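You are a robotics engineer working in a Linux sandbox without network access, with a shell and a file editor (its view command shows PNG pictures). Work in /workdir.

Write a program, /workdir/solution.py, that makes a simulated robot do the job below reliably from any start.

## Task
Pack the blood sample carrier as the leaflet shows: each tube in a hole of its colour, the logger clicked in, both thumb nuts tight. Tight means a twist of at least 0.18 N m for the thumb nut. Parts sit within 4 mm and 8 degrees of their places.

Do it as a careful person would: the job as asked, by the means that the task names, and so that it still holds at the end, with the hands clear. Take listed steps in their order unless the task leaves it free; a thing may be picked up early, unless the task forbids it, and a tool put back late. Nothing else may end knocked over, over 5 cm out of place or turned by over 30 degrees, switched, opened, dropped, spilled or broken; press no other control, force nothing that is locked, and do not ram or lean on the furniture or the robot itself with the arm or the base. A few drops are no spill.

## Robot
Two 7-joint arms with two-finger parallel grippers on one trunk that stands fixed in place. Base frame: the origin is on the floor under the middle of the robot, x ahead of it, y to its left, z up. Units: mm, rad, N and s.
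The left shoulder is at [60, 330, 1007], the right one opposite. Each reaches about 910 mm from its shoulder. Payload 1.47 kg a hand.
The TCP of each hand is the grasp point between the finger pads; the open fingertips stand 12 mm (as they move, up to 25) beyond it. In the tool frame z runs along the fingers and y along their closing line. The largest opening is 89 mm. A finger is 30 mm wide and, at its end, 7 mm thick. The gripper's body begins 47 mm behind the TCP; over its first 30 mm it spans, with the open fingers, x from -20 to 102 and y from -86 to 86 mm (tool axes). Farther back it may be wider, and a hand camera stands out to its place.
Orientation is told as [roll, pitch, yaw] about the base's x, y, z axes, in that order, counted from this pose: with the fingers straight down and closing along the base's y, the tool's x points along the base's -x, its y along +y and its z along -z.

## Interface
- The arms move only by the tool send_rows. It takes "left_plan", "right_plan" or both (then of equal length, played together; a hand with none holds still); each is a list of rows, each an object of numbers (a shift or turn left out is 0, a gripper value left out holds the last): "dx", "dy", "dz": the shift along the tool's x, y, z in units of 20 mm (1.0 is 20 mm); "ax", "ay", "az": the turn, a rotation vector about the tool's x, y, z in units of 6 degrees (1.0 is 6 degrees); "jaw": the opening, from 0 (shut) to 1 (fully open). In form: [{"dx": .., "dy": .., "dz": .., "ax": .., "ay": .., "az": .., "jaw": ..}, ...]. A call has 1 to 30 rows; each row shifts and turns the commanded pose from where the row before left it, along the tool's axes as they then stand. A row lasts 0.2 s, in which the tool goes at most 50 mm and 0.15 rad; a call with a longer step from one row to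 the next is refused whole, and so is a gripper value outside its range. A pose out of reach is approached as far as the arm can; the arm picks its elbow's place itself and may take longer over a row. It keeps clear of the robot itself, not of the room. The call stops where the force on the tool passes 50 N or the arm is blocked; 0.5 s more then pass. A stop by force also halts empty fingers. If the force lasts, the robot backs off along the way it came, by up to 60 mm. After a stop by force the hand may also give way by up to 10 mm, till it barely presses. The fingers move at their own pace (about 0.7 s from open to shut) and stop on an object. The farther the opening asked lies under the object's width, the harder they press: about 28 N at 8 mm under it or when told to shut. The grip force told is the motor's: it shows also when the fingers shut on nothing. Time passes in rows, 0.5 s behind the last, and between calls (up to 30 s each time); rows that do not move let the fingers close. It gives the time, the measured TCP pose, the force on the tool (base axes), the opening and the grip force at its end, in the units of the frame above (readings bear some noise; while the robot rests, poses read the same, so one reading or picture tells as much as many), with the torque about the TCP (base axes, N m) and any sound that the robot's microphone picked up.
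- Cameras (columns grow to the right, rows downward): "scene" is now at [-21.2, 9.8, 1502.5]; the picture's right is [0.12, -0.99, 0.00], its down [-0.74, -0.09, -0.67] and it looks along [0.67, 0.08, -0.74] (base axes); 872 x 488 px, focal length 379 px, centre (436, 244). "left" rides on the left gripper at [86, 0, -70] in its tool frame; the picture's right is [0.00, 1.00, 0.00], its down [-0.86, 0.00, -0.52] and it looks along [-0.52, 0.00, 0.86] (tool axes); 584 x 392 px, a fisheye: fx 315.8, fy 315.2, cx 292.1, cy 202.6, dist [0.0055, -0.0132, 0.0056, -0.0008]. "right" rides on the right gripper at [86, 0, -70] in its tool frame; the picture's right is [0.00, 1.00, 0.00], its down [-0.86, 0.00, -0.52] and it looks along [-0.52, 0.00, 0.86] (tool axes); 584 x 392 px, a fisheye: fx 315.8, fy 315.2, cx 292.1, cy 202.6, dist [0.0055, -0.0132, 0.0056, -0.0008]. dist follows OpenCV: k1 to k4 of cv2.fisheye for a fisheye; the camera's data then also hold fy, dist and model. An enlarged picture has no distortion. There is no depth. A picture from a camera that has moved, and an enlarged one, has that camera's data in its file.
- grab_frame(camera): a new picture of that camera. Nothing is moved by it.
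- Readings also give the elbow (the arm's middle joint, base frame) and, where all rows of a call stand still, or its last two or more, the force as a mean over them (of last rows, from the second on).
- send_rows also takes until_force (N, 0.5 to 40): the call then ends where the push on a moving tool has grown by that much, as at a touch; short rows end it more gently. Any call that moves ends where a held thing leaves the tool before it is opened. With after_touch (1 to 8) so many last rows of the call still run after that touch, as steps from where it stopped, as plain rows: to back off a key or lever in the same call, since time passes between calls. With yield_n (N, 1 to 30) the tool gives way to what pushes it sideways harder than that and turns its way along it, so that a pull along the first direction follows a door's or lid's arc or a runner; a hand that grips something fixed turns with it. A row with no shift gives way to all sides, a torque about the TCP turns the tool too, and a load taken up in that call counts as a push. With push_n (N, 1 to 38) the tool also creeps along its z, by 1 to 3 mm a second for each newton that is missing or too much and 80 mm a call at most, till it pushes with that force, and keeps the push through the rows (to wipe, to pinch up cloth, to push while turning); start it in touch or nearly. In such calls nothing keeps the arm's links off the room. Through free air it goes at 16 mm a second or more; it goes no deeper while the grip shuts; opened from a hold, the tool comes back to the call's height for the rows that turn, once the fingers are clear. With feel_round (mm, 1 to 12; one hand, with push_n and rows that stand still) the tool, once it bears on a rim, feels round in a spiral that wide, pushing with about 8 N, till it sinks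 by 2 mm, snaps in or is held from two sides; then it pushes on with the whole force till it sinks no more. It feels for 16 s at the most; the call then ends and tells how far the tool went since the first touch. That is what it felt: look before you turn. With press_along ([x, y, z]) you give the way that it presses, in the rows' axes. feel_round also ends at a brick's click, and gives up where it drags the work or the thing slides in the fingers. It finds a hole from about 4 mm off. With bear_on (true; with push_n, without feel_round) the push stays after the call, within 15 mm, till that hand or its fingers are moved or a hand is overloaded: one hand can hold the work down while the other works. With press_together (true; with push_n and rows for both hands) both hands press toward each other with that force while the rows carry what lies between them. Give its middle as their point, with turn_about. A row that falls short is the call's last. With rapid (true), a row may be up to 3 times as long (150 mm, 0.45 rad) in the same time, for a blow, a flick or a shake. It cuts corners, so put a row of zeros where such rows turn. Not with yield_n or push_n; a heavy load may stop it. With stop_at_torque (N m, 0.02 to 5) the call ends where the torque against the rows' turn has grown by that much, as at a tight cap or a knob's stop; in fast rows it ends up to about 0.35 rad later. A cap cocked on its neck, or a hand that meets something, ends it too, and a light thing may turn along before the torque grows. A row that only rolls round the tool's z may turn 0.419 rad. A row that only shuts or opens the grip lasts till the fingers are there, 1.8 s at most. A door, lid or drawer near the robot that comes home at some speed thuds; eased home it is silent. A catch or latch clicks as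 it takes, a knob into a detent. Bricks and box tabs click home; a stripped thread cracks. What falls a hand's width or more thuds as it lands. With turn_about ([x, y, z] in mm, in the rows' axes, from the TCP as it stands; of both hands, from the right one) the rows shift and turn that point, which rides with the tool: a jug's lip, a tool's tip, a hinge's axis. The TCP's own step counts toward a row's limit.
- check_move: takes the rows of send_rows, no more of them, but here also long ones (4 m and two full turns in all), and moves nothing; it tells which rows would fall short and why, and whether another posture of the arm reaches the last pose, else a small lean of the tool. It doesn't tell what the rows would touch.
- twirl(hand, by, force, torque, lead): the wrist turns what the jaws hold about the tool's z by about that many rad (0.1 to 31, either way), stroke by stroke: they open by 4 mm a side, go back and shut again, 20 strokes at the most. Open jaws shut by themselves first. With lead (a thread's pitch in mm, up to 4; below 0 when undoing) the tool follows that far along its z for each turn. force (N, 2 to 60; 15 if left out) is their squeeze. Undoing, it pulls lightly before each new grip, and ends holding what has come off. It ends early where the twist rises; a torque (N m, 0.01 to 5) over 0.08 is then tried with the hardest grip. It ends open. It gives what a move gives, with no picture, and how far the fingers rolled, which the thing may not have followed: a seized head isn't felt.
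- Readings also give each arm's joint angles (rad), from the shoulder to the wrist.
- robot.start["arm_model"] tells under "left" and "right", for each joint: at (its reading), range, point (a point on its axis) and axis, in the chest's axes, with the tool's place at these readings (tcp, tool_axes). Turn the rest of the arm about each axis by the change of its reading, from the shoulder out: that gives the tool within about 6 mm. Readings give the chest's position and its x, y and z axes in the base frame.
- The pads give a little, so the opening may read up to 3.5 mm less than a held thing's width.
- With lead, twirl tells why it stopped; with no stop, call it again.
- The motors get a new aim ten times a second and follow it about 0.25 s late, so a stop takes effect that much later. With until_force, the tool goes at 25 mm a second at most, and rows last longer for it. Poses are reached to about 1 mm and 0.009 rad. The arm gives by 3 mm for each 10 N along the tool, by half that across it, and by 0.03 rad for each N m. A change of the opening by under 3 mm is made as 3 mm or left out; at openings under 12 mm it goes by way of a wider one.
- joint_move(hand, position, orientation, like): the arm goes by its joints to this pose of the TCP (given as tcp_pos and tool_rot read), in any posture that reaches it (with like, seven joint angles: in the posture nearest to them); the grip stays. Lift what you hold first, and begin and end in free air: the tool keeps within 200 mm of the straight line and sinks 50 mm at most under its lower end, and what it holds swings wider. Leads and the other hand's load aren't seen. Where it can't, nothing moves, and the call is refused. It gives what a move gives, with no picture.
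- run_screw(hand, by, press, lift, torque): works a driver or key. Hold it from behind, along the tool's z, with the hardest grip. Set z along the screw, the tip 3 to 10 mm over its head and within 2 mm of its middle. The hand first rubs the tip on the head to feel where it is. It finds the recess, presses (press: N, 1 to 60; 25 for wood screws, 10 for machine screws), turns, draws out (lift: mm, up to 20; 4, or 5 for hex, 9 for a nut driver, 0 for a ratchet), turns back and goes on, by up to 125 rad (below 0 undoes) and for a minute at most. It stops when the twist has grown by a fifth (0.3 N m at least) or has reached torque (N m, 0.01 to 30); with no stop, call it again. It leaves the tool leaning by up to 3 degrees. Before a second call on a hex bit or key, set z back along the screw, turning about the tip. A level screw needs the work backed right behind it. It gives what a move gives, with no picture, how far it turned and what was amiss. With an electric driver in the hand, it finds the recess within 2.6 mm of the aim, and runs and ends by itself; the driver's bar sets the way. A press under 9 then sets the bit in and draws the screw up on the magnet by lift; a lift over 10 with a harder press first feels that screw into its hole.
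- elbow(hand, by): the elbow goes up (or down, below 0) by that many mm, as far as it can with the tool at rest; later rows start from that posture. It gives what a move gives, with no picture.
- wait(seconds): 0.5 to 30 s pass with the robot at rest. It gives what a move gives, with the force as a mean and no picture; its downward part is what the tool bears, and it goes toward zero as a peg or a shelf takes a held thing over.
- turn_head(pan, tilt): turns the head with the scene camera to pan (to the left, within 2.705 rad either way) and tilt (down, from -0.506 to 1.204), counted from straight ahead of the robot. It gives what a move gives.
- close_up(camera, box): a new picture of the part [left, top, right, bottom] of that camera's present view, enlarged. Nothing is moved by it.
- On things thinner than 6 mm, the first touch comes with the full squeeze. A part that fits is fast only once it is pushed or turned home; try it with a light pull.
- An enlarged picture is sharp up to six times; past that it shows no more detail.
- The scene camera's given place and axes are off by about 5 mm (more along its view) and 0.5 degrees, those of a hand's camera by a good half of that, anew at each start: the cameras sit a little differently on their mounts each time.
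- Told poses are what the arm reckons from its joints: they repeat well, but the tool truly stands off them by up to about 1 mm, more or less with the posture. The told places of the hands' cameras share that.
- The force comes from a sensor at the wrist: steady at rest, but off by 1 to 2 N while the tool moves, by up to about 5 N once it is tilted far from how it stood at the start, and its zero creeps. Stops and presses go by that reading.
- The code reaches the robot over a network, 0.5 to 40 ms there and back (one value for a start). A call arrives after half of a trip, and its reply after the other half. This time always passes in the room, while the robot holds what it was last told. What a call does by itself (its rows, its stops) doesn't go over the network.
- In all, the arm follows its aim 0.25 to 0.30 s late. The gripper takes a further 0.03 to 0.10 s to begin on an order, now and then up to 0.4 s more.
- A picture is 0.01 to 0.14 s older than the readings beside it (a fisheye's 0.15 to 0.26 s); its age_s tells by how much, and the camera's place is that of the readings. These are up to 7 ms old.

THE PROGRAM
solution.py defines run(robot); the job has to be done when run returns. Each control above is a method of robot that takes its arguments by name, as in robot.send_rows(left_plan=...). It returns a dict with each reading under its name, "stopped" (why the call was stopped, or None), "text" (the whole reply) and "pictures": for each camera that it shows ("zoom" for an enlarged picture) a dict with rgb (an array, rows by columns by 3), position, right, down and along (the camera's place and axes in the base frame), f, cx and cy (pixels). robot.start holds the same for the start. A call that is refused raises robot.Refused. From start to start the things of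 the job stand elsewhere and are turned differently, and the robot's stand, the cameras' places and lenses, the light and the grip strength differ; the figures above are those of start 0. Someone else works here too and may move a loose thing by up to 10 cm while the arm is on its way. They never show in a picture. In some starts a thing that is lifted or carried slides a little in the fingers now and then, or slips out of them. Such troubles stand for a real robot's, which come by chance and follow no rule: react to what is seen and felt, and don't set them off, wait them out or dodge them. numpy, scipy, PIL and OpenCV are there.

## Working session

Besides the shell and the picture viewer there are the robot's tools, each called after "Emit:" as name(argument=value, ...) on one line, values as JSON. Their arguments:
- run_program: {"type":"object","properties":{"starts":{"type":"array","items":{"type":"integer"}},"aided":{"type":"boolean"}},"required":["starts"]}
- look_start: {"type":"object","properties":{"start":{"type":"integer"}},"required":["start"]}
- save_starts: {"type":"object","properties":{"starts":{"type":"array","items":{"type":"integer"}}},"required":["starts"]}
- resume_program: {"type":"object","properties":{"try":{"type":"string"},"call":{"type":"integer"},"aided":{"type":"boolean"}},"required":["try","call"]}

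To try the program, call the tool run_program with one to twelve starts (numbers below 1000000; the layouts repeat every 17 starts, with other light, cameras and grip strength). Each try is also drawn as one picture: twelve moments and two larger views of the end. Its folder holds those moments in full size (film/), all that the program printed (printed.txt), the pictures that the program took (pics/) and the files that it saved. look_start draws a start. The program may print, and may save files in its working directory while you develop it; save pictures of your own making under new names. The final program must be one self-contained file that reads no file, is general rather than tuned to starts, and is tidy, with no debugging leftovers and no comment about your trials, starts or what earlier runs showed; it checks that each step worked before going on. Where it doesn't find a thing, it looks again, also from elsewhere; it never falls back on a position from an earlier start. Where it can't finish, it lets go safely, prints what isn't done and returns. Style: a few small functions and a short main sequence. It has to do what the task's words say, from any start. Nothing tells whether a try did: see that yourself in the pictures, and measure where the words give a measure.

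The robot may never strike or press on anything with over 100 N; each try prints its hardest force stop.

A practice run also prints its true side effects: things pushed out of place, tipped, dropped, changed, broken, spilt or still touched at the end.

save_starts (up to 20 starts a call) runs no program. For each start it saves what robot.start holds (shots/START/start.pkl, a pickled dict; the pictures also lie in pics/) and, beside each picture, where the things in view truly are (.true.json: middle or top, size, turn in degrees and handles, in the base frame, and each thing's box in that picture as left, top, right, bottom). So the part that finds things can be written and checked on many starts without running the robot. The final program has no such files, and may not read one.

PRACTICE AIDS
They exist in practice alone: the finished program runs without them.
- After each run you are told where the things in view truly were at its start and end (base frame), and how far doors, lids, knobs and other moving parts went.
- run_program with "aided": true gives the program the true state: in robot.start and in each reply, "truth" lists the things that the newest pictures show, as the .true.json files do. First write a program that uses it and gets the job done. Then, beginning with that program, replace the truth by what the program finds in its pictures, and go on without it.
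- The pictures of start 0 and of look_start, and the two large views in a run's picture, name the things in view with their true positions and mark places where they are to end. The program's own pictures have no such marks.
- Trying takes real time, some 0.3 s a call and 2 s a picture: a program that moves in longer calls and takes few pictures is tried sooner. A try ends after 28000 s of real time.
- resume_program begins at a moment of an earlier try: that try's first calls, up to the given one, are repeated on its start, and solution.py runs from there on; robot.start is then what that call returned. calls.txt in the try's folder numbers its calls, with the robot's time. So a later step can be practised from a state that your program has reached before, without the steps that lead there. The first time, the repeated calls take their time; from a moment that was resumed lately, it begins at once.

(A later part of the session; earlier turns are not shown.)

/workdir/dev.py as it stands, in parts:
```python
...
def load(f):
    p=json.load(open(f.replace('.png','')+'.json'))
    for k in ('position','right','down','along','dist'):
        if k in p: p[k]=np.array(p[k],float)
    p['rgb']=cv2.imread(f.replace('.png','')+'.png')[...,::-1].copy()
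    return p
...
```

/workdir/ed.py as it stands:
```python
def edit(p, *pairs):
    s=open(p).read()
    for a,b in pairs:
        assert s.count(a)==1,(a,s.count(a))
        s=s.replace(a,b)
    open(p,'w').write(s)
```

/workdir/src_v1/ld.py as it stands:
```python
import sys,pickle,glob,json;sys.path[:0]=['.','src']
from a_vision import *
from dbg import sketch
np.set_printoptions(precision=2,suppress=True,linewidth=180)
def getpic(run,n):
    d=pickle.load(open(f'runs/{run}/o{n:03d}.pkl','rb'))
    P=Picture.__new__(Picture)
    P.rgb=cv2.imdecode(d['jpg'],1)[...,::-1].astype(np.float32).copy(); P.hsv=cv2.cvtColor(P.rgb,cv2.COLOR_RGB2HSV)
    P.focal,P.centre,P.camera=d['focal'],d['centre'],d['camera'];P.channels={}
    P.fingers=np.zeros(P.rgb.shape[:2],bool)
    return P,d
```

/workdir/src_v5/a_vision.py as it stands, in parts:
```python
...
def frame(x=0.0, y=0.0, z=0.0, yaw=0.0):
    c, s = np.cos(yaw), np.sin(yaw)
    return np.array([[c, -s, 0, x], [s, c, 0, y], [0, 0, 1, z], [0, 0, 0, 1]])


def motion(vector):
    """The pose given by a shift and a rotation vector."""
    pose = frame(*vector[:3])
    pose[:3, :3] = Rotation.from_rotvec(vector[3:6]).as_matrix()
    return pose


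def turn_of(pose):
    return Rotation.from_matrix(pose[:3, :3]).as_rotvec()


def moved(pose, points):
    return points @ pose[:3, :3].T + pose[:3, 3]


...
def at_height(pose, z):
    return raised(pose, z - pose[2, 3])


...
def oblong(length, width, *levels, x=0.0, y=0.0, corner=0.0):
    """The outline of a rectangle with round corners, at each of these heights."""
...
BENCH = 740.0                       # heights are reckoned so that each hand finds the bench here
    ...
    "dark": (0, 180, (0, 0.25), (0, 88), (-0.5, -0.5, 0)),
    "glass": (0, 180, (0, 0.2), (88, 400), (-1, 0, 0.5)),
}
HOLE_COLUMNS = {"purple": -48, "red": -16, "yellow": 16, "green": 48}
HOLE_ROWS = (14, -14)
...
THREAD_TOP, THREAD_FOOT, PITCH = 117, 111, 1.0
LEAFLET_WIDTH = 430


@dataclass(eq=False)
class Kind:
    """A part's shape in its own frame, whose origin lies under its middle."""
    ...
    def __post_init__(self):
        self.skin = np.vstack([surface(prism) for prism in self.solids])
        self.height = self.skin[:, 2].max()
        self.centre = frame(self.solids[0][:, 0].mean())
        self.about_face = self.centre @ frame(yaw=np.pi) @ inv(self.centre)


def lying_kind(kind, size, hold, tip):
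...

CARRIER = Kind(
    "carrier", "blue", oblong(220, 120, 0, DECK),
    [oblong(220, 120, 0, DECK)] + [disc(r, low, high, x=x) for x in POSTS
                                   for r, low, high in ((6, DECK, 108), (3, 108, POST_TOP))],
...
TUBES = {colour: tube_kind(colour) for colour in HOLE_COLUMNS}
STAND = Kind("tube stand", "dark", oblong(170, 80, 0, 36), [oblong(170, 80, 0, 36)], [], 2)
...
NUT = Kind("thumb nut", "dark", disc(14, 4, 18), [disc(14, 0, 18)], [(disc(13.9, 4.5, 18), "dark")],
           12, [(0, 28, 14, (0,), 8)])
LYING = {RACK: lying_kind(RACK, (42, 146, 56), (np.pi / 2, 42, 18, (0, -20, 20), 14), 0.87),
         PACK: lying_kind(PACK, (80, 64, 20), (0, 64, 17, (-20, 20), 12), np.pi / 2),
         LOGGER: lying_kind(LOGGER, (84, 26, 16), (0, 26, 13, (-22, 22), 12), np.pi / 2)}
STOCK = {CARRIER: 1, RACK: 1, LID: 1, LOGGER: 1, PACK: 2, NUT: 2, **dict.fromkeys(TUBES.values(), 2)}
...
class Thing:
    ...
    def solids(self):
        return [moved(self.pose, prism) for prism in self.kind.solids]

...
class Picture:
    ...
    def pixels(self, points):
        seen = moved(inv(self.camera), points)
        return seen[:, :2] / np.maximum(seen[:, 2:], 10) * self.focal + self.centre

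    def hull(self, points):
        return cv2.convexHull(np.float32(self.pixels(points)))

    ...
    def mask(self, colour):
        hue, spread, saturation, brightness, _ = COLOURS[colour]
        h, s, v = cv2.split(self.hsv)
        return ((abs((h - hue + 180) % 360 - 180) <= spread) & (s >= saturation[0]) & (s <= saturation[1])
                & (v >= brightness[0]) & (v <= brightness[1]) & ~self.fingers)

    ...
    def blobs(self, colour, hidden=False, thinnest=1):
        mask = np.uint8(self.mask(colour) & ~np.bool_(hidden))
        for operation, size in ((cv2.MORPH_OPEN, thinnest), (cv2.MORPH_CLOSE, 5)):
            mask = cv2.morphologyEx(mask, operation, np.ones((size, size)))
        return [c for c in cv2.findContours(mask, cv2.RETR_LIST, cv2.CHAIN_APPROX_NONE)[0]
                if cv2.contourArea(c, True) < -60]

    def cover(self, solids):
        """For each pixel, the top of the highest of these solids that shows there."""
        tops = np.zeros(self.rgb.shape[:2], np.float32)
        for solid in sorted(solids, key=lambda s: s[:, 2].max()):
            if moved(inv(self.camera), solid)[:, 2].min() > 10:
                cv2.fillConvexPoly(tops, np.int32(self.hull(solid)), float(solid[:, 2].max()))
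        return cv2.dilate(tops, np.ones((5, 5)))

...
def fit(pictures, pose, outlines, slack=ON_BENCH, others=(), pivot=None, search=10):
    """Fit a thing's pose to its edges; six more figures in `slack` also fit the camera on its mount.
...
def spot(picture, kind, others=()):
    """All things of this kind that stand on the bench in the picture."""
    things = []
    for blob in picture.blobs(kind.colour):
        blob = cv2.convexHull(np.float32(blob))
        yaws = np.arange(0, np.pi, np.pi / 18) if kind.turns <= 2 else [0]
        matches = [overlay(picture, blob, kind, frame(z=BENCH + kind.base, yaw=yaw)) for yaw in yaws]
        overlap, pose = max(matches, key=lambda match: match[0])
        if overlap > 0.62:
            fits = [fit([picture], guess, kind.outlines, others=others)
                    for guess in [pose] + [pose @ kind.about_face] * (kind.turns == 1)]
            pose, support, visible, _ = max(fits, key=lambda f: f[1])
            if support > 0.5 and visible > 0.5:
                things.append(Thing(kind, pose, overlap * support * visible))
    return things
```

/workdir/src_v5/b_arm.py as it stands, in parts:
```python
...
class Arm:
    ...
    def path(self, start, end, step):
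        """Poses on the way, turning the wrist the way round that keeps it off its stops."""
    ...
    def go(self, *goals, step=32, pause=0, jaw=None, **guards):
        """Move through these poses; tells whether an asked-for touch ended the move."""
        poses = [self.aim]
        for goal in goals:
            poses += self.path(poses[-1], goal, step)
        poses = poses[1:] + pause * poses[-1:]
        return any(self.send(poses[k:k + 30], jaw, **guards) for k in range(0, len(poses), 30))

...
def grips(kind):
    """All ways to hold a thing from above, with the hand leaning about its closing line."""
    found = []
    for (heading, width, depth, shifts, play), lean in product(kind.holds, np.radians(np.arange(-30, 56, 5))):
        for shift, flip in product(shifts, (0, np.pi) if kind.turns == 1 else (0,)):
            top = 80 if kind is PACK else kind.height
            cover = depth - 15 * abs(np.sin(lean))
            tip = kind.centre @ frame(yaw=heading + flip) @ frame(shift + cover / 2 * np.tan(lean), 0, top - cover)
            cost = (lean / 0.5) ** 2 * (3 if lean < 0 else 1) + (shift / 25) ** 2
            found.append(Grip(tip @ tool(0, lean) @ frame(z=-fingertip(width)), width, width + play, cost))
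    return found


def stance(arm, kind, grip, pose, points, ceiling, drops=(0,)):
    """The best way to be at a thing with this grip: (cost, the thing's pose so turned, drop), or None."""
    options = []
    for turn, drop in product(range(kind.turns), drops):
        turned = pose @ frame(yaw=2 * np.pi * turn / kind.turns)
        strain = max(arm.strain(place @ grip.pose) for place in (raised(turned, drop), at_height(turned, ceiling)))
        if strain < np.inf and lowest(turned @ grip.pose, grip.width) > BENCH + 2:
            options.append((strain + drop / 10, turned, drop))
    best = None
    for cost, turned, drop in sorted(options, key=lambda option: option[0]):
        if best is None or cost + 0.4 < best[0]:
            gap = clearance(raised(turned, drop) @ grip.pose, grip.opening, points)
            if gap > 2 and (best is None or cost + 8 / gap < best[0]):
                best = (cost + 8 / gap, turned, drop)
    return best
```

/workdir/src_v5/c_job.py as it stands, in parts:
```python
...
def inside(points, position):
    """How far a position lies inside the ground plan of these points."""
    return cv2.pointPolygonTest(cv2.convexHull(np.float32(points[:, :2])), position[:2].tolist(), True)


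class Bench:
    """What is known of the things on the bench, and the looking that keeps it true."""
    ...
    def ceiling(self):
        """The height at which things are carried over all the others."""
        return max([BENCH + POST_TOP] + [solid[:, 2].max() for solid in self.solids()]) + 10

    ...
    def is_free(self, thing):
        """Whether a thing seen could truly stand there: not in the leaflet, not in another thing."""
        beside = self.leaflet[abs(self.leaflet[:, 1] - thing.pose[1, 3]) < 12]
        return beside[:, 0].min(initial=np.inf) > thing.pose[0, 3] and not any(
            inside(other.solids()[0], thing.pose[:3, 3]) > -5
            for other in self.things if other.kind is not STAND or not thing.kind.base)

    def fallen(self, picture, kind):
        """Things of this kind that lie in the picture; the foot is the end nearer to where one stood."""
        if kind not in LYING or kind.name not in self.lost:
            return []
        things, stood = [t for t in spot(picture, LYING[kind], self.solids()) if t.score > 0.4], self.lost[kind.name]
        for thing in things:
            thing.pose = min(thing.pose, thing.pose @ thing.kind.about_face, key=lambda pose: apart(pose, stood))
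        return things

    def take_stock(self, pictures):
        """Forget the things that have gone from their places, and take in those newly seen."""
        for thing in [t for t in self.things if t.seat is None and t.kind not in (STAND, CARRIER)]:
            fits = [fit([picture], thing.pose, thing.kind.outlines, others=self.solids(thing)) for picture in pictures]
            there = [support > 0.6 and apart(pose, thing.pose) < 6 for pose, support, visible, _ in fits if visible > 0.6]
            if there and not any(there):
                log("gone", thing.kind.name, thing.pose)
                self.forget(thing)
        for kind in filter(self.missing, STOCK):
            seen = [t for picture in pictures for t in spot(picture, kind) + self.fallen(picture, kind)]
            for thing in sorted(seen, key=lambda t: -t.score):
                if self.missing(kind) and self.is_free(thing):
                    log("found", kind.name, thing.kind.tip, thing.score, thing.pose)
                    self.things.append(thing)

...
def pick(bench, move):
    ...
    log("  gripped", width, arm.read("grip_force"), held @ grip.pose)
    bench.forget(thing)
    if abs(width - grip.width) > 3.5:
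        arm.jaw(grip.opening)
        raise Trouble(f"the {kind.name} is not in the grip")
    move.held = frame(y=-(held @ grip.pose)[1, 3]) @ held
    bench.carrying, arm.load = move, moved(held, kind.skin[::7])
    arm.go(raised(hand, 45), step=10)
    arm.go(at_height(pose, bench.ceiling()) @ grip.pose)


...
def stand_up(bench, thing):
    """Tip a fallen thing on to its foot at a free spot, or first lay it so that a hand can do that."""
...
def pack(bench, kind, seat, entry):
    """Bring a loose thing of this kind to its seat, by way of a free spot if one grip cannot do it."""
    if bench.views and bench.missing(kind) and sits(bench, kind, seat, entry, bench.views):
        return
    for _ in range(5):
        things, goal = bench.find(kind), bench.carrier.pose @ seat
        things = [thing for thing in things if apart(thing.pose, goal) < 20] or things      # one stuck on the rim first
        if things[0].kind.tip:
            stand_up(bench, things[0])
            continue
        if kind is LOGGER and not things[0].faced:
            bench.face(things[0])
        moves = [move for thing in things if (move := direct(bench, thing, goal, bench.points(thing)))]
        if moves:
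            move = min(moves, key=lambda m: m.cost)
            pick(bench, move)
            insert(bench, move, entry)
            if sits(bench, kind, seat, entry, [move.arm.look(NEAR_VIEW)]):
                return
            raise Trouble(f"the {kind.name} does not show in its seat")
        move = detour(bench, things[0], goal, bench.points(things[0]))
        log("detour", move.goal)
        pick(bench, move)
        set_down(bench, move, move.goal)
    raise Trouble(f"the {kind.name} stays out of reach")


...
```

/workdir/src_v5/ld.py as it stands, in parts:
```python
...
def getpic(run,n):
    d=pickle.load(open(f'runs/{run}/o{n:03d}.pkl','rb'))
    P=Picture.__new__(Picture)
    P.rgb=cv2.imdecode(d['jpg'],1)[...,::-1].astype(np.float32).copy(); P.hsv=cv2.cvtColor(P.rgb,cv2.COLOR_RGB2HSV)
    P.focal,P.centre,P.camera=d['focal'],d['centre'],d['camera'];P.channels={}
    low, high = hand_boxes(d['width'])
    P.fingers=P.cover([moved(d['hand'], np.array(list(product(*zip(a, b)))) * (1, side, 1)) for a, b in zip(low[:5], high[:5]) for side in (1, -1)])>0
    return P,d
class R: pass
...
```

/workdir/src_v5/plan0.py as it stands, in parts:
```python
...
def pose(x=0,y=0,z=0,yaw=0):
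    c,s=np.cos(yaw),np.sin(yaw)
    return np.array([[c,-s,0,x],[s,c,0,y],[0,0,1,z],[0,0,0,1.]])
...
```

```bash
cd /workdir && awk '/##### put in a red tube/{f++} f>1' runs/061_start158/log.txt | cut -c1-190 | head -60; grep -B3 -A12 "TROUBLE" runs/061_start163/log.txt | cut -c1-200
```

```text
##### put in a red tube 197 
== red tube left 3.98 width 16 lean 10.00 drop 17 [0.3 0.8 0.2 1.2 0.2 1.0 -1.1] 
  at red tube 1.00 <708.0 292.6 746.0|-0.0 -0.0 1.4> #25
  at red tube 1.00 <707.9 292.6 746.0|-0.0 -0.0 1.4> #26
  gripped 16.00 25.90 <0.2 -0.3 0.0|0.3 -0.2 -0.1> 
   >> 269.80 ['heard: thud', 'stopped in row 8 (left hand): the held thing left the tool; the commanded pose is now the measured one'] 
TROUBLE stopped in row 8 (left hand): the held thing left the tool; the commanded pose is now the measured one 
##### put in a red tube 215 
review 0.98 <709.8 8.8 739.8|0.0 0.0 -80.1> <709.8 8.3 740.0|0.0 0.0 -80.0> #27
review 0.98 <709.8 8.8 739.8|0.0 0.0 -80.1> <709.8 8.3 740.0|0.0 0.0 -80.0> #28
found red tube 0 0.48 <599.7 178.7 746.0|0.0 0.0 1.7> 
survey #29
survey #30
survey #31
survey #32
== red tube right 3.36 width 16 lean 20.00 drop 17 [-0.1 0.1 0.5 1.5 -0.2 1.2 0.5] 
  at red tube 0.34 <602.8 188.5 746.0|0.0 0.0 31.7> #33
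TROUBLE the red tube is not where it was 
##### put in a red tube 247 
review 0.98 <709.8 8.8 740.1|0.0 0.0 -80.1> <709.8 8.8 740.0|0.0 0.0 -80.1> #34
review 0.98 <709.8 8.8 740.1|0.0 0.0 -80.1> <709.8 8.8 740.0|0.0 0.0 -80.1> #35
found red tube 0 0.54 <599.7 178.8 746.0|0.0 0.0 2.2> 
survey #36
survey #37
survey #38
survey #39
== red tube right 3.36 width 16 lean 20.00 drop 17 [-0.2 0.1 0.6 1.5 -0.2 1.2 0.5] 
  at red tube 0.38 <602.8 189.4 746.0|0.0 0.0 32.2> #40
TROUBLE the red tube is not where it was 
##### put in a red tube 281 
review 0.88 <709.6 8.6 740.2|0.0 0.0 -80.4> <709.8 8.8 740.0|0.0 0.0 -80.1> #41
review 0.88 <709.6 8.6 740.2|0.0 0.0 -80.4> <709.8 8.8 740.0|0.0 0.0 -80.1> #42
found red tube 0 0.48 <600.0 178.5 746.0|0.0 0.0 1.4> 
survey #43
survey #44
survey #45
survey #46
== red tube right 3.36 width 16 lean 20.00 drop 17 [-0.5 0.1 1.0 1.5 -0.2 1.2 0.5] 
  at red tube 0.37 <603.1 188.9 746.0|0.0 0.0 31.4> #47
TROUBLE the red tube is not where it was 
##### put in a red tube 315 
unfold [1.5 -0.2 -1.7 1.7 -0.2 1.3 -0.2] 
review 0.98 <709.8 8.7 739.8|0.0 0.0 -80.1> <709.6 8.6 740.0|0.0 0.0 -80.4> #48
review 0.98 <709.8 8.7 739.8|0.0 0.0 -80.1> <709.6 8.6 740.0|0.0 0.0 -80.4> #49
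found red tube 0 0.52 <599.6 178.4 746.0|0.0 0.0 2.1> 
survey #50
survey #51
survey #52
survey #53
== red tube right 3.36 width 16 lean 20.00 drop 17 [-0.8 0.2 1.3 1.5 -0.4 1.3 0.6] 
  at red tube 0.33 <603.0 189.1 746.0|0.0 0.0 32.1> #54
TROUBLE the red tube is not where it was 
##### put in a red tube 351 
review 0.98 <709.8 8.8 740.0|0.0 0.0 -80.1> <709.8 8.7 740.0|0.0 0.0 -80.1> #55
review 0.98 <709.8 8.8 740.0|0.0 0.0 -80.1> <709.8 8.7 740.0|0.0 0.0 -80.1> #56
unfold [-1.6 0.5 1.7 1.6 -0.6 1.4 0.0] 
found red tube 0 0.49 <599.8 178.3 746.0|0.0 0.0 1.7> 
survey #57
survey #58
survey #59
survey #3
survey #4
   >> 62.20 ["right hand out of reach, approached as far as the arm can: row 1 (row 1: the arm can't take that pose from this posture; short by 9.0 mm and 0.07 rad)"] 
TROUBLE the right arm cannot reach there 
##### look over the bench 40 
calibrated right 0.98 [-1.9 -2.4 4.0] [-0.000 -0.000 -0.005] <719.0 -94.7 739.3|0.0 -0.0 -101.5> 
calibrated left 0.98 [1.4 -3.3 -1.3] [-0.004 0.002 0.002] <718.9 -93.5 739.9|-0.0 -0.0 -101.6> 
found rack 0 0.96 <602.8 174.5 740.0|-0.0 0.0 110.7> 
found lid 0 0.70 <691.5 -331.6 740.0|-0.0 0.0 23.3> 
found logger 0 0.94 <596.7 50.7 740.0|0.0 -0.0 89.7> 
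found cool pack 0 0.95 <548.5 -162.0 740.0|-0.0 -0.0 162.8> 
found cool pack 0 0.92 <625.4 -498.6 740.0|-0.0 -0.0 5.6> 
found thumb nut 0 0.96 <603.1 -72.4 740.0|-0.0 -0.0 -1.3> 
found thumb nut 0 0.94 <539.9 60.5 740.0|0.0 -0.0 -1.2> 
found purple tube 0 0.91 <714.6 141.4 746.0|0.0 -0.0 -5.1> 
found purple tube 0 0.90 <744.8 95.1 746.0|0.0 -0.0 0.6> 
--
    gap [0.6 0.4 16.0] [0.004 -0.001 0.004] [0.1, 0.2, -0.7] 
    gap [1.1 0.9 9.2] [0.012 -0.010 0.001] [-0.1, 0.5, 0.4] 
  placed 0.69 <1.2 -0.1 4.7|0.0 3.4 0.1> rival 1.00 <-3.6 -0.1 9.8|0.0 7.8 0.1> #14
TROUBLE the rack does not show in its seat 
##### put in the rack 163 
review 0.98 <719.0 -94.8 739.4|0.0 0.0 -101.5> <719.0 -94.8 740.0|0.0 0.0 -101.5> #15
review 0.98 <719.0 -94.8 739.4|0.0 0.0 -101.5> <719.0 -94.8 740.0|0.0 0.0 -101.5> #16
survey #17
survey #18
survey #19
survey #20
== rack right 2.54 width 56 lean 10.00 drop 0 [-0.2 0.1 0.7 1.5 -0.2 1.2 0.5] 
  at rack 1.00 <697.7 -86.8 761.8|6.9 5.6 -101.2> #21
  at rack 1.00 <698.1 -86.7 761.8|6.9 5.6 -101.2> #22
  gripped 56.00 24.30 <0.8 0.0 -0.7|0.1 -0.1 -0.0> 
  held 1.00 <-1.1 -0.6 0.2|0.0 0.1 -0.1> carrier 0.94 <718.7 -94.8 740.0|-0.0 0.0 -101.5> #23
```

```bash
cd /workdir && cat mont.py; R=runs/061_start157; python3 mont.py m.png 3 440 0 $R/o068.jpg $R/o069.jpg $R/o070.jpg $R/o072.jpg $R/o073.jpg $R/o079.jpg $R/o083.jpg $R/o084.jpg $R/o087.jpg; R=runs/061_start158; python3 mont.py m2.png 3 440 0 $R/o029.jpg $R/o030.jpg $R/o033.jpg
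```

```text
import sys,cv2,numpy as np
# usage: mont.py out cols size rot files...
out,cols,size,rot=sys.argv[1],int(sys.argv[2]),int(sys.argv[3]),int(sys.argv[4])
ims=[]
for f in sys.argv[5:]:
    im=cv2.imread(f)
    if rot: im=im[::-1,::-1]
    s=size/max(im.shape[:2]); im=cv2.resize(im,None,fx=s,fy=s,interpolation=cv2.INTER_AREA if s<1 else cv2.INTER_CUBIC)
    cv2.putText(im,f.split('/')[-1][:-4],(4,14),0,.45,(0,255,255),1)
    ims.append(im)
H=max(i.shape[0] for i in ims);W=max(i.shape[1] for i in ims)
rows=(len(ims)+cols-1)//cols
M=np.zeros((rows*H,cols*W,3),np.uint8)
for k,i in enumerate(ims): M[k//cols*H:k//cols*H+i.shape[0],k%cols*W:k%cols*W+i.shape[1]]=i
cv2.imwrite(out,M)
```

View /workdir/m.png

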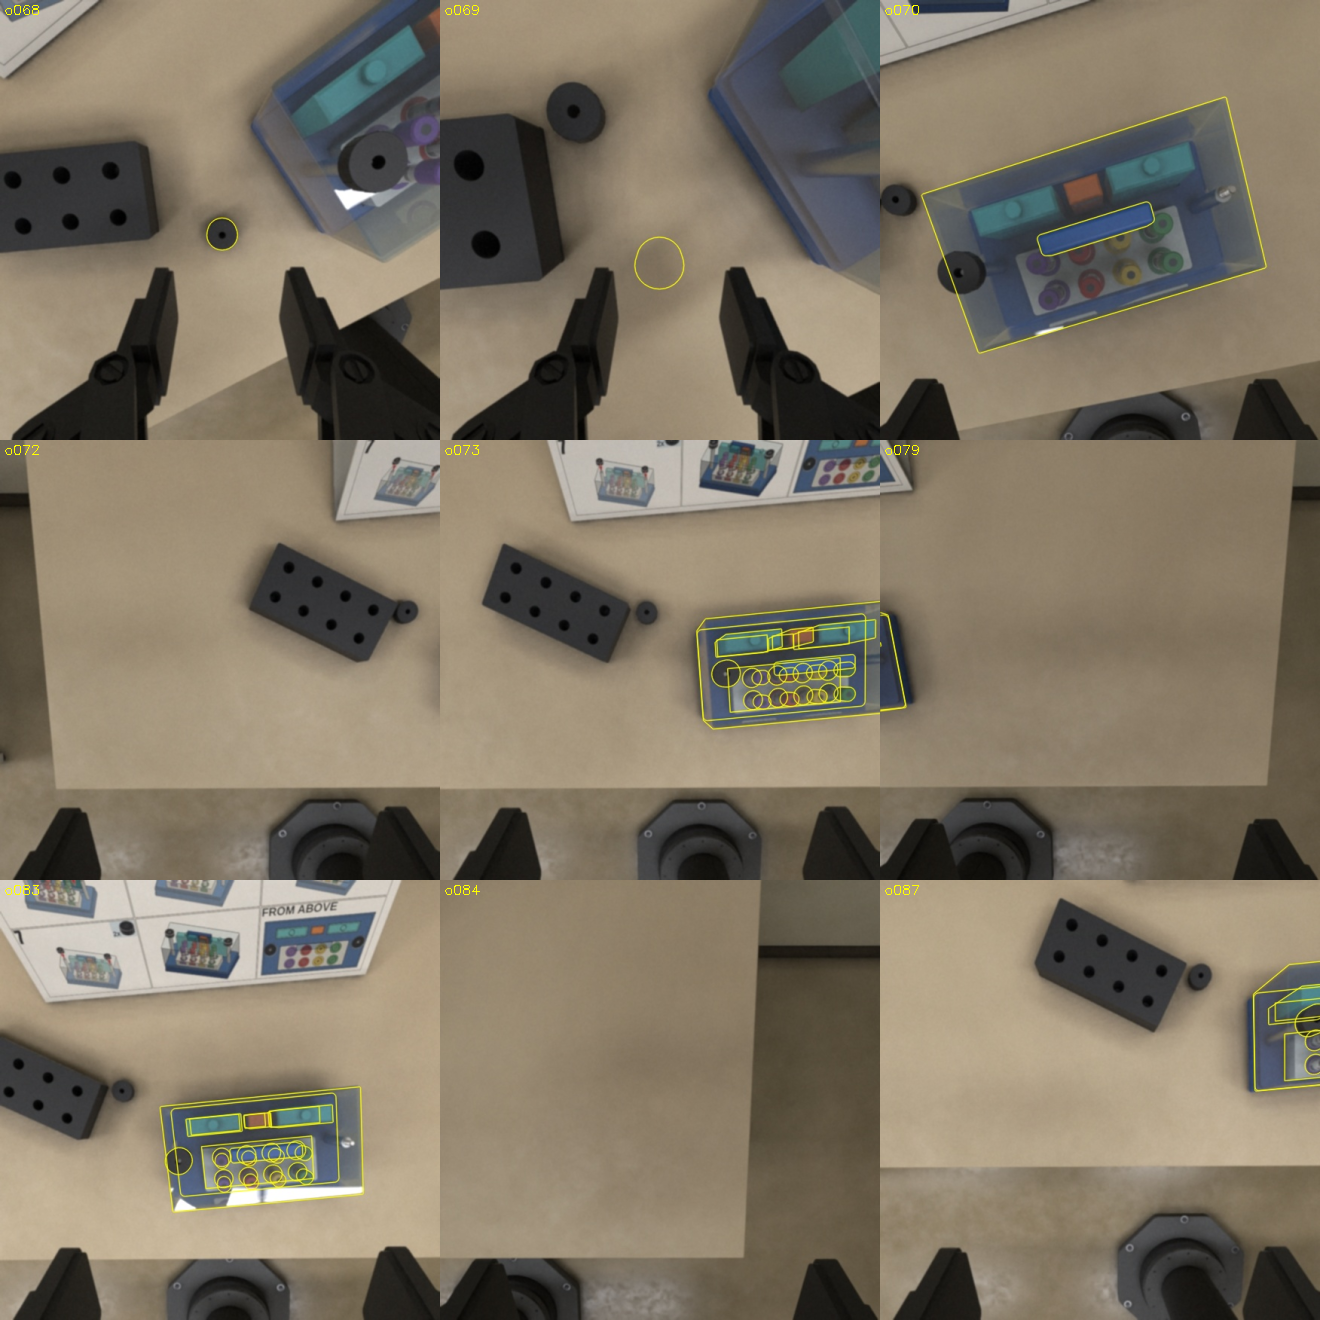

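View /workdir/m2.png

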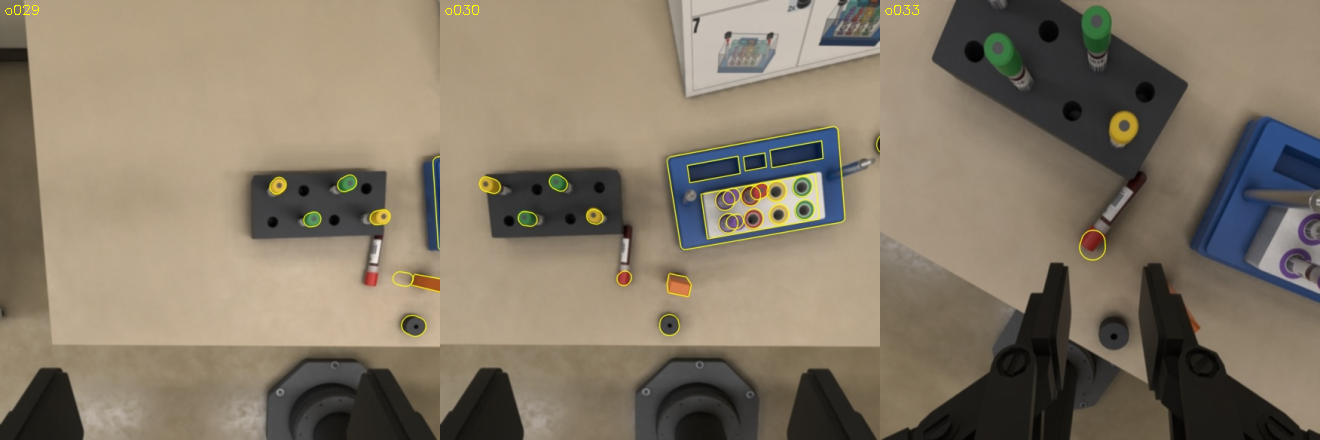

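```bash
cd /workdir && cat src/ld.py; cat src/t_spot.py; cat src/plan3.py
```

```text
import sys,pickle,glob,json;sys.path[:0]=['.','src']
exec(open('src/a_vision.py').read()+open('src/b_arm.py').read()+open('src/c_job.py').read())
def log(*a,**k): pass
from dbg import sketch
np.set_printoptions(precision=2,suppress=True,linewidth=180)
def getpic(run,n):
    d=pickle.load(open(f'runs/{run}/o{n:03d}.pkl','rb'))
    P=Picture.__new__(Picture)
    P.rgb=cv2.imdecode(d['jpg'],1)[...,::-1].astype(np.float32).copy(); P.hsv=cv2.cvtColor(P.rgb,cv2.COLOR_RGB2HSV)
    P.focal,P.centre,P.camera=d['focal'],d['centre'],d['camera'];P.channels={}
    low, high = hand_boxes(d['width'])
    P.fingers=P.cover([moved(d['hand'], np.array(list(product(*zip(a, b)))) * (1, side, 1)) for a, b in zip(low[:5], high[:5]) for side in (1, -1)])>0
    return P,d
class R: pass
KINDS={'sample carrier':CARRIER,'white tube rack':RACK,'carrier lid':LID,'temperature logger':LOGGER,'cool pack':PACK,'thumb nut':NUT,**{c+' sample tube':k for c,k in TUBES.items()}}
def world(n):
    from dev import load
    r=R(); r.start=pickle.load(open(f'shots/{n}/start.pkl','rb')); b=Bench(r)
    for t in json.load(open(f'shots/{n}/pics/000_scene.true.json'))['things']:
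        k=KINDS[t['name']]; b.things.append(Thing(k,frame(*t['centre'][:2],BENCH+k.base,np.radians(t['yaw'])),faced=True))
    b.carrier=b.things[0]
    d=glob.glob(f'runs/00[89]_start{n}')[0]; ps=[]
    for k,f in enumerate(('008','010','014','016')):
        p=load(f'{d}/pics/{f}_zoom')
        if k%2==0: g=np.array([150,135,112])/np.median(p['rgb'][100:440].reshape(-1,3),0)
        ps.append(Picture(p,g,np.eye(4),np.zeros(3),[]))
    b.pics=ps
    b.leaflet=leaflet_points(ps)
    b.extent=np.vstack([t.solids()[0] for t in b.things])
    tubes = np.array([t.pose[:2, 3] for t in b.things if t.kind.base]); x, y = np.linalg.svd(tubes - tubes.mean(0))[2][0]
    b.things.append(Thing(STAND, frame(*tubes.mean(0), BENCH, np.arctan2(y, x))))
    return b
import sys,time,glob,json;sys.path[:0]=['.','src']
from a_vision import *
from dev import load
np.set_printoptions(precision=1,suppress=True)
names={'carrier':'sample carrier','rack':'white tube rack','lid':'carrier lid','logger':'temperature logger'}
kinds=list(STOCK)
for d in sorted(glob.glob('runs/00[89]_start*'),key=lambda s:int(s.split('start')[1])):
    n=int(d.split('start')[1]);th=json.load(open(f'shots/{n}/pics/000_scene.true.json'))['things']
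    t0=time.time();hits={i:[] for i in range(len(th))};false=[];st=[]
    for k,f in enumerate(('008','010','014','016')):
        p=load(f'{d}/pics/{f}_zoom')
        if k%2==0: g=np.array([150,135,112])/np.median(p['rgb'][100:440].reshape(-1,3),0)
        P=Picture(p,g,np.eye(4),[])
        for kind in kinds:
            for t in spot(P,kind,746 if kind in TUBES.values() else 740):
                nm=names.get(kind.name,kind.name.replace(' tube',' sample tube'))
                m=[i for i,q in enumerate(th) if q['name']==nm and norm(np.array(q['centre'][:2])-t.pose[:2,3])<14]
                if m:
                    dy=(np.degrees(np.arctan2(t.pose[1,0],t.pose[0,0]))-th[m[0]]['yaw']); per=360/kind.turns if kind.name!='logger' else 180; dy=(dy+per/2)%per-per/2
                    hits[m[0]].append((t.score,dy if kind.turns<=2 else 0))
                elif kind is STAND: pass
                else: false.append(f'{kind.name}@{t.pose[0,3]:.0f},{t.pose[1,3]:.0f}:{t.score:.2f}')
    print(n,f'{time.time()-t0:.1f}s','stand',st,' '.join(th[i]['name'].split()[-1][:3]+':'+(f'{max(h)[0]:.2f}'+(f'({max(h)[1]:.0f})' if abs(max(h)[1])>1.5 else '') if h else 'MISS') for i,h in hits.items() if 'tube' not in th[i]['name'][-4:] or not h or max(h)[0]<.7),'| false',len(false),[f for f in false if float(f.split(':')[1])>.55][:4])
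from ld import *
import time
def plan(t): return along(np.vstack([r:=cv2.convexHull(np.float32(t.solids()[0][:,:2]))[:,0],r[:1]]),3)
def rworld(seed):
    g=np.random.default_rng(seed); U=g.uniform; rad=np.radians
    r=R(); r.start=pickle.load(open('shots/0/start.pkl','rb'))
    while True:
        b=Bench(r); fx,fy,sl=U(835,890),U(-110,220),U(-.15,.15)
        b.leaflet=np.array([(fx+sl*(y-fy)+.2*z,y,BENCH+z) for z in range(0,300,12) for y in np.arange(fy-225,fy+225,12)])
        foot=cKDTree(b.leaflet[b.leaflet[:,2]==BENCH][:,:2]); cy=U(-110,110)
        yaw=lambda c,s,p: rad(c+U(-s,s)) if U()<p else U(-np.pi,np.pi)
        pm=lambda: g.choice([-90,90])
        spec=[(CARRIER,lambda:(U(610,735),cy,yaw(-90,22,.8))),(STAND,lambda:(U(665,765),cy+U(210,330),yaw(90,35,.9))),
              (LID,lambda:(U(650,775),U(-410,-150),yaw(pm(),22,.65))),(RACK,lambda:(U(545,640) if U()<.8 else U(545,740),cy+U(170,390),yaw(pm(),25,.8))),
              (LOGGER,lambda:(U(515,680),cy+U(-20,220),rad(-90+U(-36,36))))]
        spec+=2*[(PACK,lambda:(U(515,630),U(-500,-20),yaw(0,0,0)) if U()<.8 else (U(515,810),U(-400,130),yaw(0,0,0)))]
        spec+=2*[(NUT,lambda:(U(520,620),U(-330,160),0) if U()<.7 else (U(520,800),U(-330,235),0))]
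        ok=True
        for k,f in spec:
            for _ in range(200):
                x,y,a=f(); t=Thing(k,frame(x,y,BENCH,a),faced=True); p=plan(t)
                if p[:,0].min()>500 and p[:,0].max()<850 and foot.query(p)[0].min()>30 and all(cKDTree(plan(o)).query(p)[0].min()>19 and inside(o.solids()[0],t.pose[:3,3])<0 and inside(t.solids()[0],o.pose[:3,3])<0 for o in b.things): b.things.append(t); break
            else: ok=False; break
        if ok: break
    b.carrier=b.things[0]; st=b.things[1]
    for (i,j),c in zip(product((-60,-20,20,60),(19,-19)),['yellow','purple','purple','green','green','red','red','yellow']):
        b.things.append(Thing(TUBES[c],st.pose@frame(i,j,6)))
    b.extent=np.vstack([t.solids()[0] for t in b.things if t.kind is not STAND])
    return b
Arm.look=lambda *a:None
def sim(n):
    b=rworld(n); out=[]; t0=time.time(); bad=False
    def pick(bench,m): bench.things.remove(m.thing); out.append(f"{m.thing.kind.name.split()[-1][:3]}{m.arm.name[0]}{np.degrees(np.arccos(-m.grip.pose[2,2])):.0f}/{m.cost:.0f}") if m.cost>7 else 0
    def set_down(bench,m,pose): m.thing.pose=pose; bench.things.append(m.thing); out.append(f"{m.thing.kind.name.split()[-1][:3]}->")
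    def insert(bench,m,entry): m.thing.seat=inv(bench.carrier.pose)@m.goal; m.thing.pose=m.goal; bench.things.append(m.thing)
    pack.__globals__.update(pick=pick,set_down=set_down,insert=insert,sits=lambda *a:1)
    for name,action,*args in list(steps())[1:]:
        try:
            if action is screw_down:
                nut=next(t for t in b.things if t.kind is NUT and t.seat is not None and abs(t.seat[0,3]-args[0])<1); arm,g,h=stroke(b,nut)
                if h[0]-h[-1]<1.4: out.append(f"S{np.degrees(np.arccos(-g.pose[2,2])):.0f}:{np.degrees(h[0]-h[-1]):.0f}")
            elif action is click_home: press_pose(b)
            else: action(b,*args)
        except Trouble as e:
            out.append('!!'+name+': '+str(e)[:12]); bad=True
            c=b.carrier.pose; out.append("C(%.0f %.0f %.0f)"%(*c[:2,3],np.degrees(turn_of(c)[2]))); pickle.dump([(t.kind.name,t.pose,t.seat) for t in b.things],open(f'/tmp/bad{n}.pkl','wb')); break
    print(n,'BAD' if bad else 'ok',' '.join(out),flush=True)
if __name__=='__main__':
    for n in (range(int(sys.argv[1]),int(sys.argv[2])) if sys.argv[1]!='-' else map(int,sys.argv[2:])): sim(n)
```

```bash
cd /workdir && cat > /tmp/n1.py <<'E'
import sys; sys.path[:0]=['/workdir/src','/workdir']
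from ld import *
run='061_start157'
d=pickle.load(open(f'runs/{run}/state548.pkl','rb'))
kinds = {k.name + '!' * bool(k.tip): k for k in [*STOCK, STAND, *LYING.values()]}
things=[Thing(kinds[k], p, seat=s, faced=f) for k, p, s, f in d["things"]]
st=[t for t in things if t.kind is STAND][0]; print(st.pose)
for n in (72,73,78,82,83,87,88):
    P,_=getpic(run,n)
    print(n,[(round(t.score,2),t.pose[:2,3], round(inside(st.solids()[0],t.pose[:3,3]),1)) for t in spot(P,NUT)],[int(cv2.contourArea(b)) for b in P.blobs('dark')])
    m=np.uint8(P.mask('dark'))*255; im=np.uint8(P.rgb[...,::-1].clip(0,255)).copy(); im[m>0,2]=160
    cv2.polylines(im,[np.int32(P.hull(st.solids()[0]))],True,(0,255,255))
    c=P.pixels(np.array([[737,155,750.]]))[0].astype(int); cv2.imwrite(f'/tmp/q{n}.png',cv2.copyMakeBorder(im,200,200,200,200,0)[c[1]+100:c[1]+300,c[0]+80:c[0]+280])
E
python3 /tmp/n1.py; python3 mont.py m.png 4 330 0 /tmp/q72.png /tmp/q73.png /tmp/q83.png /tmp/q87.png
```

```text
[[ -0.43   0.9    0.   742.88]
 [ -0.9   -0.43   0.   270.52]
 [  0.     0.     1.   740.  ]
 [  0.     0.     0.     1.  ]]
72 [] [11985, 17789, 153]
73 [] [16059, 219, 154, 304, 60, 141, 305, 5187, 383, 17286, 128, 63, 226, 100, 152, 97, 76]
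78 [] [15518, 220, 159, 292, 131, 254, 5136, 290, 17197, 62, 225, 97, 140, 93, 75]
82 [] [11660, 64, 132, 6823, 16092, 1606, 88, 249]
83 [] [11659, 65, 117, 943, 6520, 12508, 182, 76, 181, 118, 78, 237]
87 [] [63, 20671, 217, 107, 137, 1950, 20120]
88 [] [20938, 142, 1366, 1262, 507, 11396]
```

View /workdir/m.png

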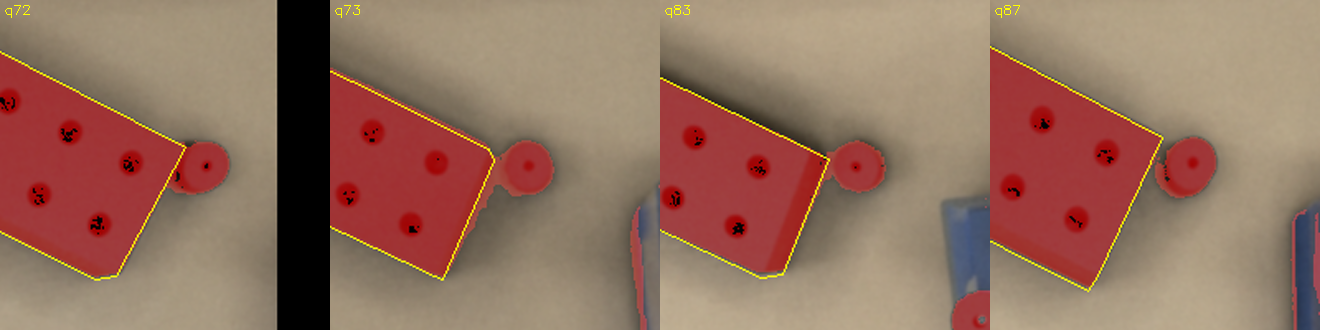

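```bash
cd /workdir && python3 - <<'E'
import cv2
im=cv2.imread('runs/061_start158/o033.jpg'); print(im.shape)
import sys; sys.path[:0]=['src','.']
from ld import *
out=[]
for n in (29,30,33):
    P,_=getpic('061_start158',n); c=P.pixels(np.array([[624,182,747.]]))[0].astype(int); r=110 if n==33 else 70
    im=np.uint8(P.rgb[...,::-1].clip(0,255)); out.append(cv2.resize(cv2.copyMakeBorder(im,200,200,200,200,0)[c[1]+200-r:c[1]+200+r,c[0]+200-r:c[0]+200+r],(440,440),interpolation=cv2.INTER_CUBIC))
row2=[]
for n in (1,2,25):
    P,_=getpic('061_start158',n+0 if n==25 else n+4); c=P.pixels(np.array([[690,270,790.]]))[0].astype(int); r=200 if n==25 else 130
    im=np.uint8(P.rgb[...,::-1].clip(0,255)); row2.append(cv2.resize(cv2.copyMakeBorder(im,300,300,300,300,0)[c[1]+300-r:c[1]+300+r,c[0]+300-r:c[0]+300+r],(440,440),interpolation=cv2.INTER_CUBIC))
cv2.imwrite('m.png',np.vstack([np.hstack(out),np.hstack(row2)]))
E
```

```text
(584, 584, 3)
```

View /workdir/m.png

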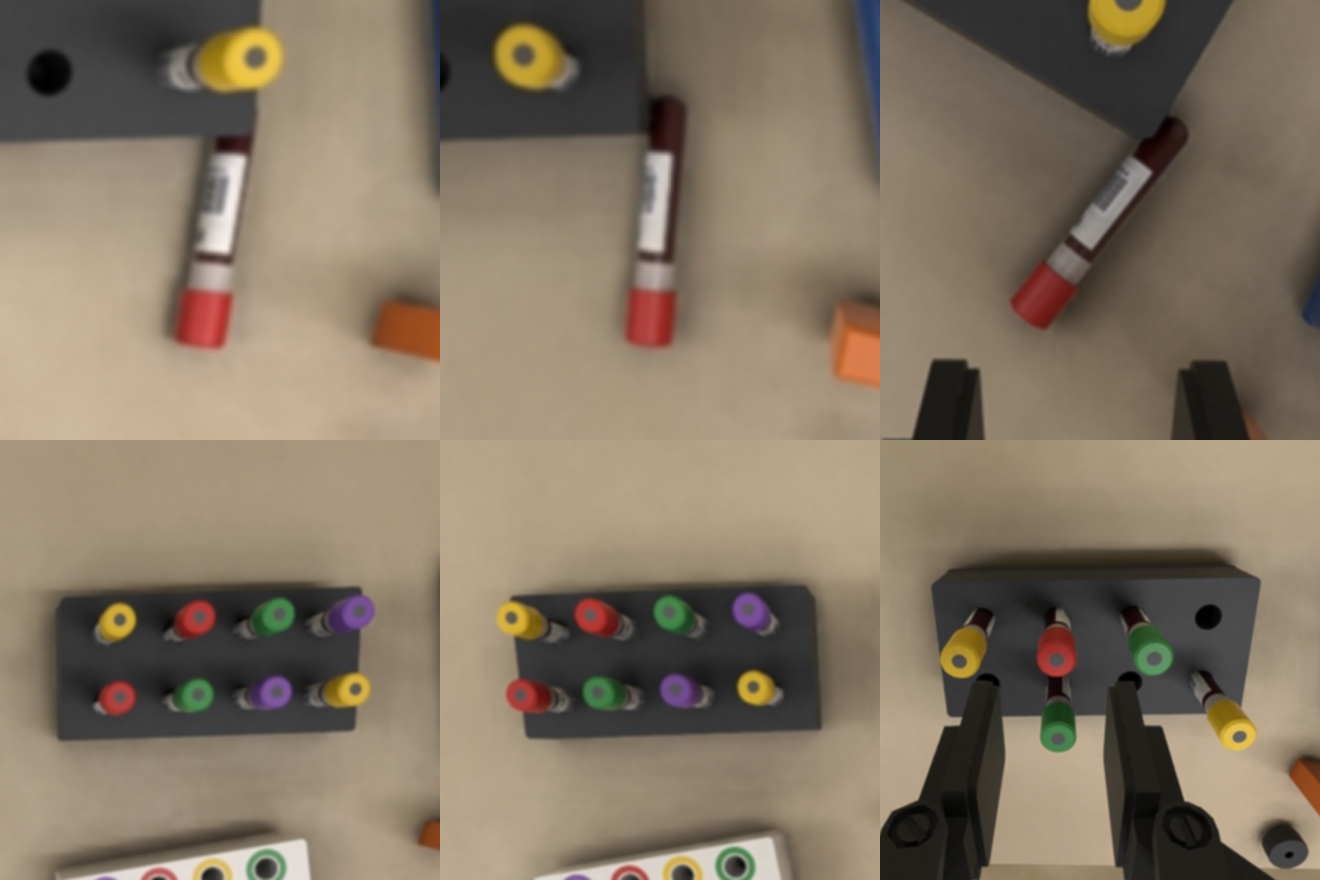

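```bash
cd /workdir && cat ed.py && python3 - <<'E'
from ed import edit
edit('src/a_vision.py',
('''    "glass": (0, 180, (0, 0.2), (88, 400), (-1, 0, 0.5)),
''','''    "glass": (0, 180, (0, 0.2), (88, 400), (-1, 0, 0.5)),
    "sample": (0, 180, (0, 1), (0, 400), (0, -1, 1)),
'''),
('''LEAFLET_WIDTH = 430
''','''LEAFLET_WIDTH = 430
LAID = motion([0, 0, 6.5, 0, 1.55, 0])      # a tube's own frame in that of a lying tube
'''),
('''        self.about_face = self.centre @ frame(yaw=np.pi) @ inv(self.centre)
''','''        self.about_face = self.centre @ frame(yaw=np.pi) @ inv(self.centre)
        self.alike = [frame(yaw=2 * np.pi * turn / self.turns) for turn in range(self.turns)]
'''),
('''

CARRIER = Kind(''','''

def lying_tube(tube):
    """A tube that has fallen over towards +x; it looks alike however it has rolled."""
    cap, glass = (moved(LAID, prism) for prism in tube.solids)
    kind = Kind(tube.name, tube.colour, cap, [oblong(18, 16, 0, 16, x=75), oblong(66, 13, 0, 13, x=33)],
                [(cap, tube.colour), (glass, "sample")], 1, [(0, 16, 13.5, (0,), 6)], tube.drops, tip=np.pi / 2)
    kind.alike = [LAID @ turn @ inv(LAID) for turn in tube.alike]
    return kind


CARRIER = Kind('''),
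('''(0, 26, 13, (-22, 22), 12), np.pi / 2)}''','''(0, 26, 13, (-22, 22), 12), np.pi / 2),
         **{tube: lying_tube(tube) for tube in TUBES.values()}}'''),
('''    """All things of this kind that stand on the bench in the picture."""
    things = []
    for blob in picture.blobs(kind.colour):
''','''    """All things of this kind that stand on the bench in the picture, beside these other solids."""
    things = []
    for blob in picture.blobs(kind.colour, picture.cover(others) > BENCH + kind.base + kind.height - 10):
'''),
('''        overlap, pose = max(matches, key=lambda match: match[0])
        if overlap > 0.62:
            fits = [fit([picture], guess, kind.outlines, others=others)
                    for guess in [pose] + [pose @ kind.about_face] * (kind.turns == 1)]
''','''        overlap = max(match for match, _ in matches)
        if overlap > 0.62:
            fits = [fit([picture], guess, kind.outlines, others=others) for match, pose in matches
                    for guess in [pose] + [pose @ kind.about_face] * (kind.turns == 1) if match > overlap - 0.12]
'''))
edit('src/b_arm.py',
('''            tip = kind.centre @ frame(yaw=heading + flip) @ frame(shift + cover / 2 * np.tan(lean), 0, top - cover)
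''','''            lead = 8 * np.sign(lean) if kind.tip else cover / 2 * np.tan(lean)
            tip = kind.centre @ frame(yaw=heading + flip) @ frame(shift + lead, 0, top - cover)
'''),
('''    for turn, drop in product(range(kind.turns), drops):
        turned = pose @ frame(yaw=2 * np.pi * turn / kind.turns)
''','''    for turned, drop in product(pose @ kind.alike, drops):
'''))
edit('src/c_job.py',
('''        beside = self.leaflet[abs(self.leaflet[:, 1] - thing.pose[1, 3]) < 12]
        return beside[:, 0].min(initial=np.inf) > thing.pose[0, 3] and not any(
            inside(other.solids()[0], thing.pose[:3, 3]) > -5
''','''        centre = (thing.pose @ thing.kind.centre)[:3, 3]
        beside = self.leaflet[abs(self.leaflet[:, 1] - centre[1]) < 12]
        return beside[:, 0].min(initial=np.inf) > centre[0] and not any(
            inside(other.solids()[0], centre) > -5
'''),
('''        """Things of this kind that lie in the picture; the foot is the end nearer to where one stood."""''',
'''        """Things of this kind that lie in the picture; a box's foot is the end nearer to where one stood."""'''),
('''        for thing in things:
            thing.pose = min(''','''        for thing in [] if kind.base else things:
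            thing.pose = min('''),
('''for t in spot(picture, kind) + self.fallen(picture, kind)]''','''for t in spot(picture, kind, self.solids()) + self.fallen(picture, kind)]'''),
('''        if things[0].kind.tip:
            stand_up(bench, things[0])
''','''        if things[0].kind.tip and kind.base:        # a tube cannot stand by itself, so it is turned up on the way
            goal = goal @ inv(LAID)
        elif things[0].kind.tip:
            stand_up(bench, things[0])
'''),
('''    arm.go(at_height(pose, bench.ceiling()) @ grip.pose)
''','''    arm.go(at_height(pose, bench.ceiling() + 10 * kind.tip) @ grip.pose)
'''))
E
cat > /tmp/n2.py <<'E'
import sys; sys.path[:0]=['/workdir/src','/workdir']
from ld import *
import time
def st(run,call):
    d=pickle.load(open(f'runs/{run}/state{call}.pkl','rb'))
    kinds = {k.name + '!' * bool(k.tip): k for k in [*STOCK, STAND, *LYING.values()]}
    r=R(); r.start=pickle.load(open('shots/0/start.pkl','rb')); b=Bench(r)
    b.things=[Thing(kinds[k], p, seat=s, faced=f) for k, p, s, f in d["things"]]; b.lost=d['lost']; b.leaflet=d['leaflet']; b.extent=d['extent']; b.carrier=b.things[0]
    return b
if __name__=='__main__':
  b=st('061_start157',548)
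  for n in (72,73,78,82,83,87,88):
    P,_=getpic('061_start157',n)
    print(n,[(round(t.score,2),t.pose[:2,3],b.is_free(t)) for t in spot(P,NUT,b.solids())])
  b=st('061_start158',215); k=TUBES['red']
  for n in (27,28,29,30,31,33):
    P,_=getpic('061_start158',n); t0=time.time()
    print(n,[(t.kind.tip>0,round(t.score,2),(t.pose@frame(42))[:2,3],round(np.degrees(turn_of(t.pose)[2]),1),b.is_free(t)) for t in spot(P,k,b.solids())+b.fallen(P,k)],time.time()-t0)
    for t in b.fallen(P,k): print(fit([P],t.pose,t.kind.outlines,others=b.solids())[1:3])
E
python3 /tmp/n2.py
```

```text
def edit(p, *pairs):
    s=open(p).read()
    for a,b in pairs:
        assert s.count(a)==1,(a,s.count(a))
        s=s.replace(a,b)
    open(p,'w').write(s)
72 [(np.float64(0.61), array([735.43, 155.  ]), True)]
73 []
78 []
82 [(np.float64(0.74), array([735.93, 154.92]), True)]
83 [(np.float64(0.75), array([736.7 , 155.48]), True)]
87 [(np.float64(0.88), array([736.22, 154.98]), True)]
88 [(np.float64(0.85), array([736.84, 155.16]), True)]
27 [] 0.023751497268676758
28 [] 0.17257070541381836
29 [(False, np.float64(0.38), array([642.06, 219.23]), np.float64(-1.7), True), (True, np.float64(0.55), array([624.74, 183.65]), np.float64(174.2), True)] 0.09809374809265137
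(np.float64(0.7333333333333333), 0.8181818181818182)
30 [(False, np.float64(0.48), array([641.64, 179.89]), np.float64(1.8), True), (False, np.float64(0.43), array([708.93,  25.71]), np.float64(0.8), False), (True, np.float64(0.73), array([624.98, 184.2 ]), np.float64(174.6), True)] 0.1980133056640625
(np.float64(0.875), 0.9056603773584906)
31 [] 0.04580068588256836
33 [(True, np.float64(0.58), array([624.45, 182.02]), np.float64(174.8), True)] 0.16633844375610352
(np.float64(0.6794871794871795), 0.9285714285714286)
```

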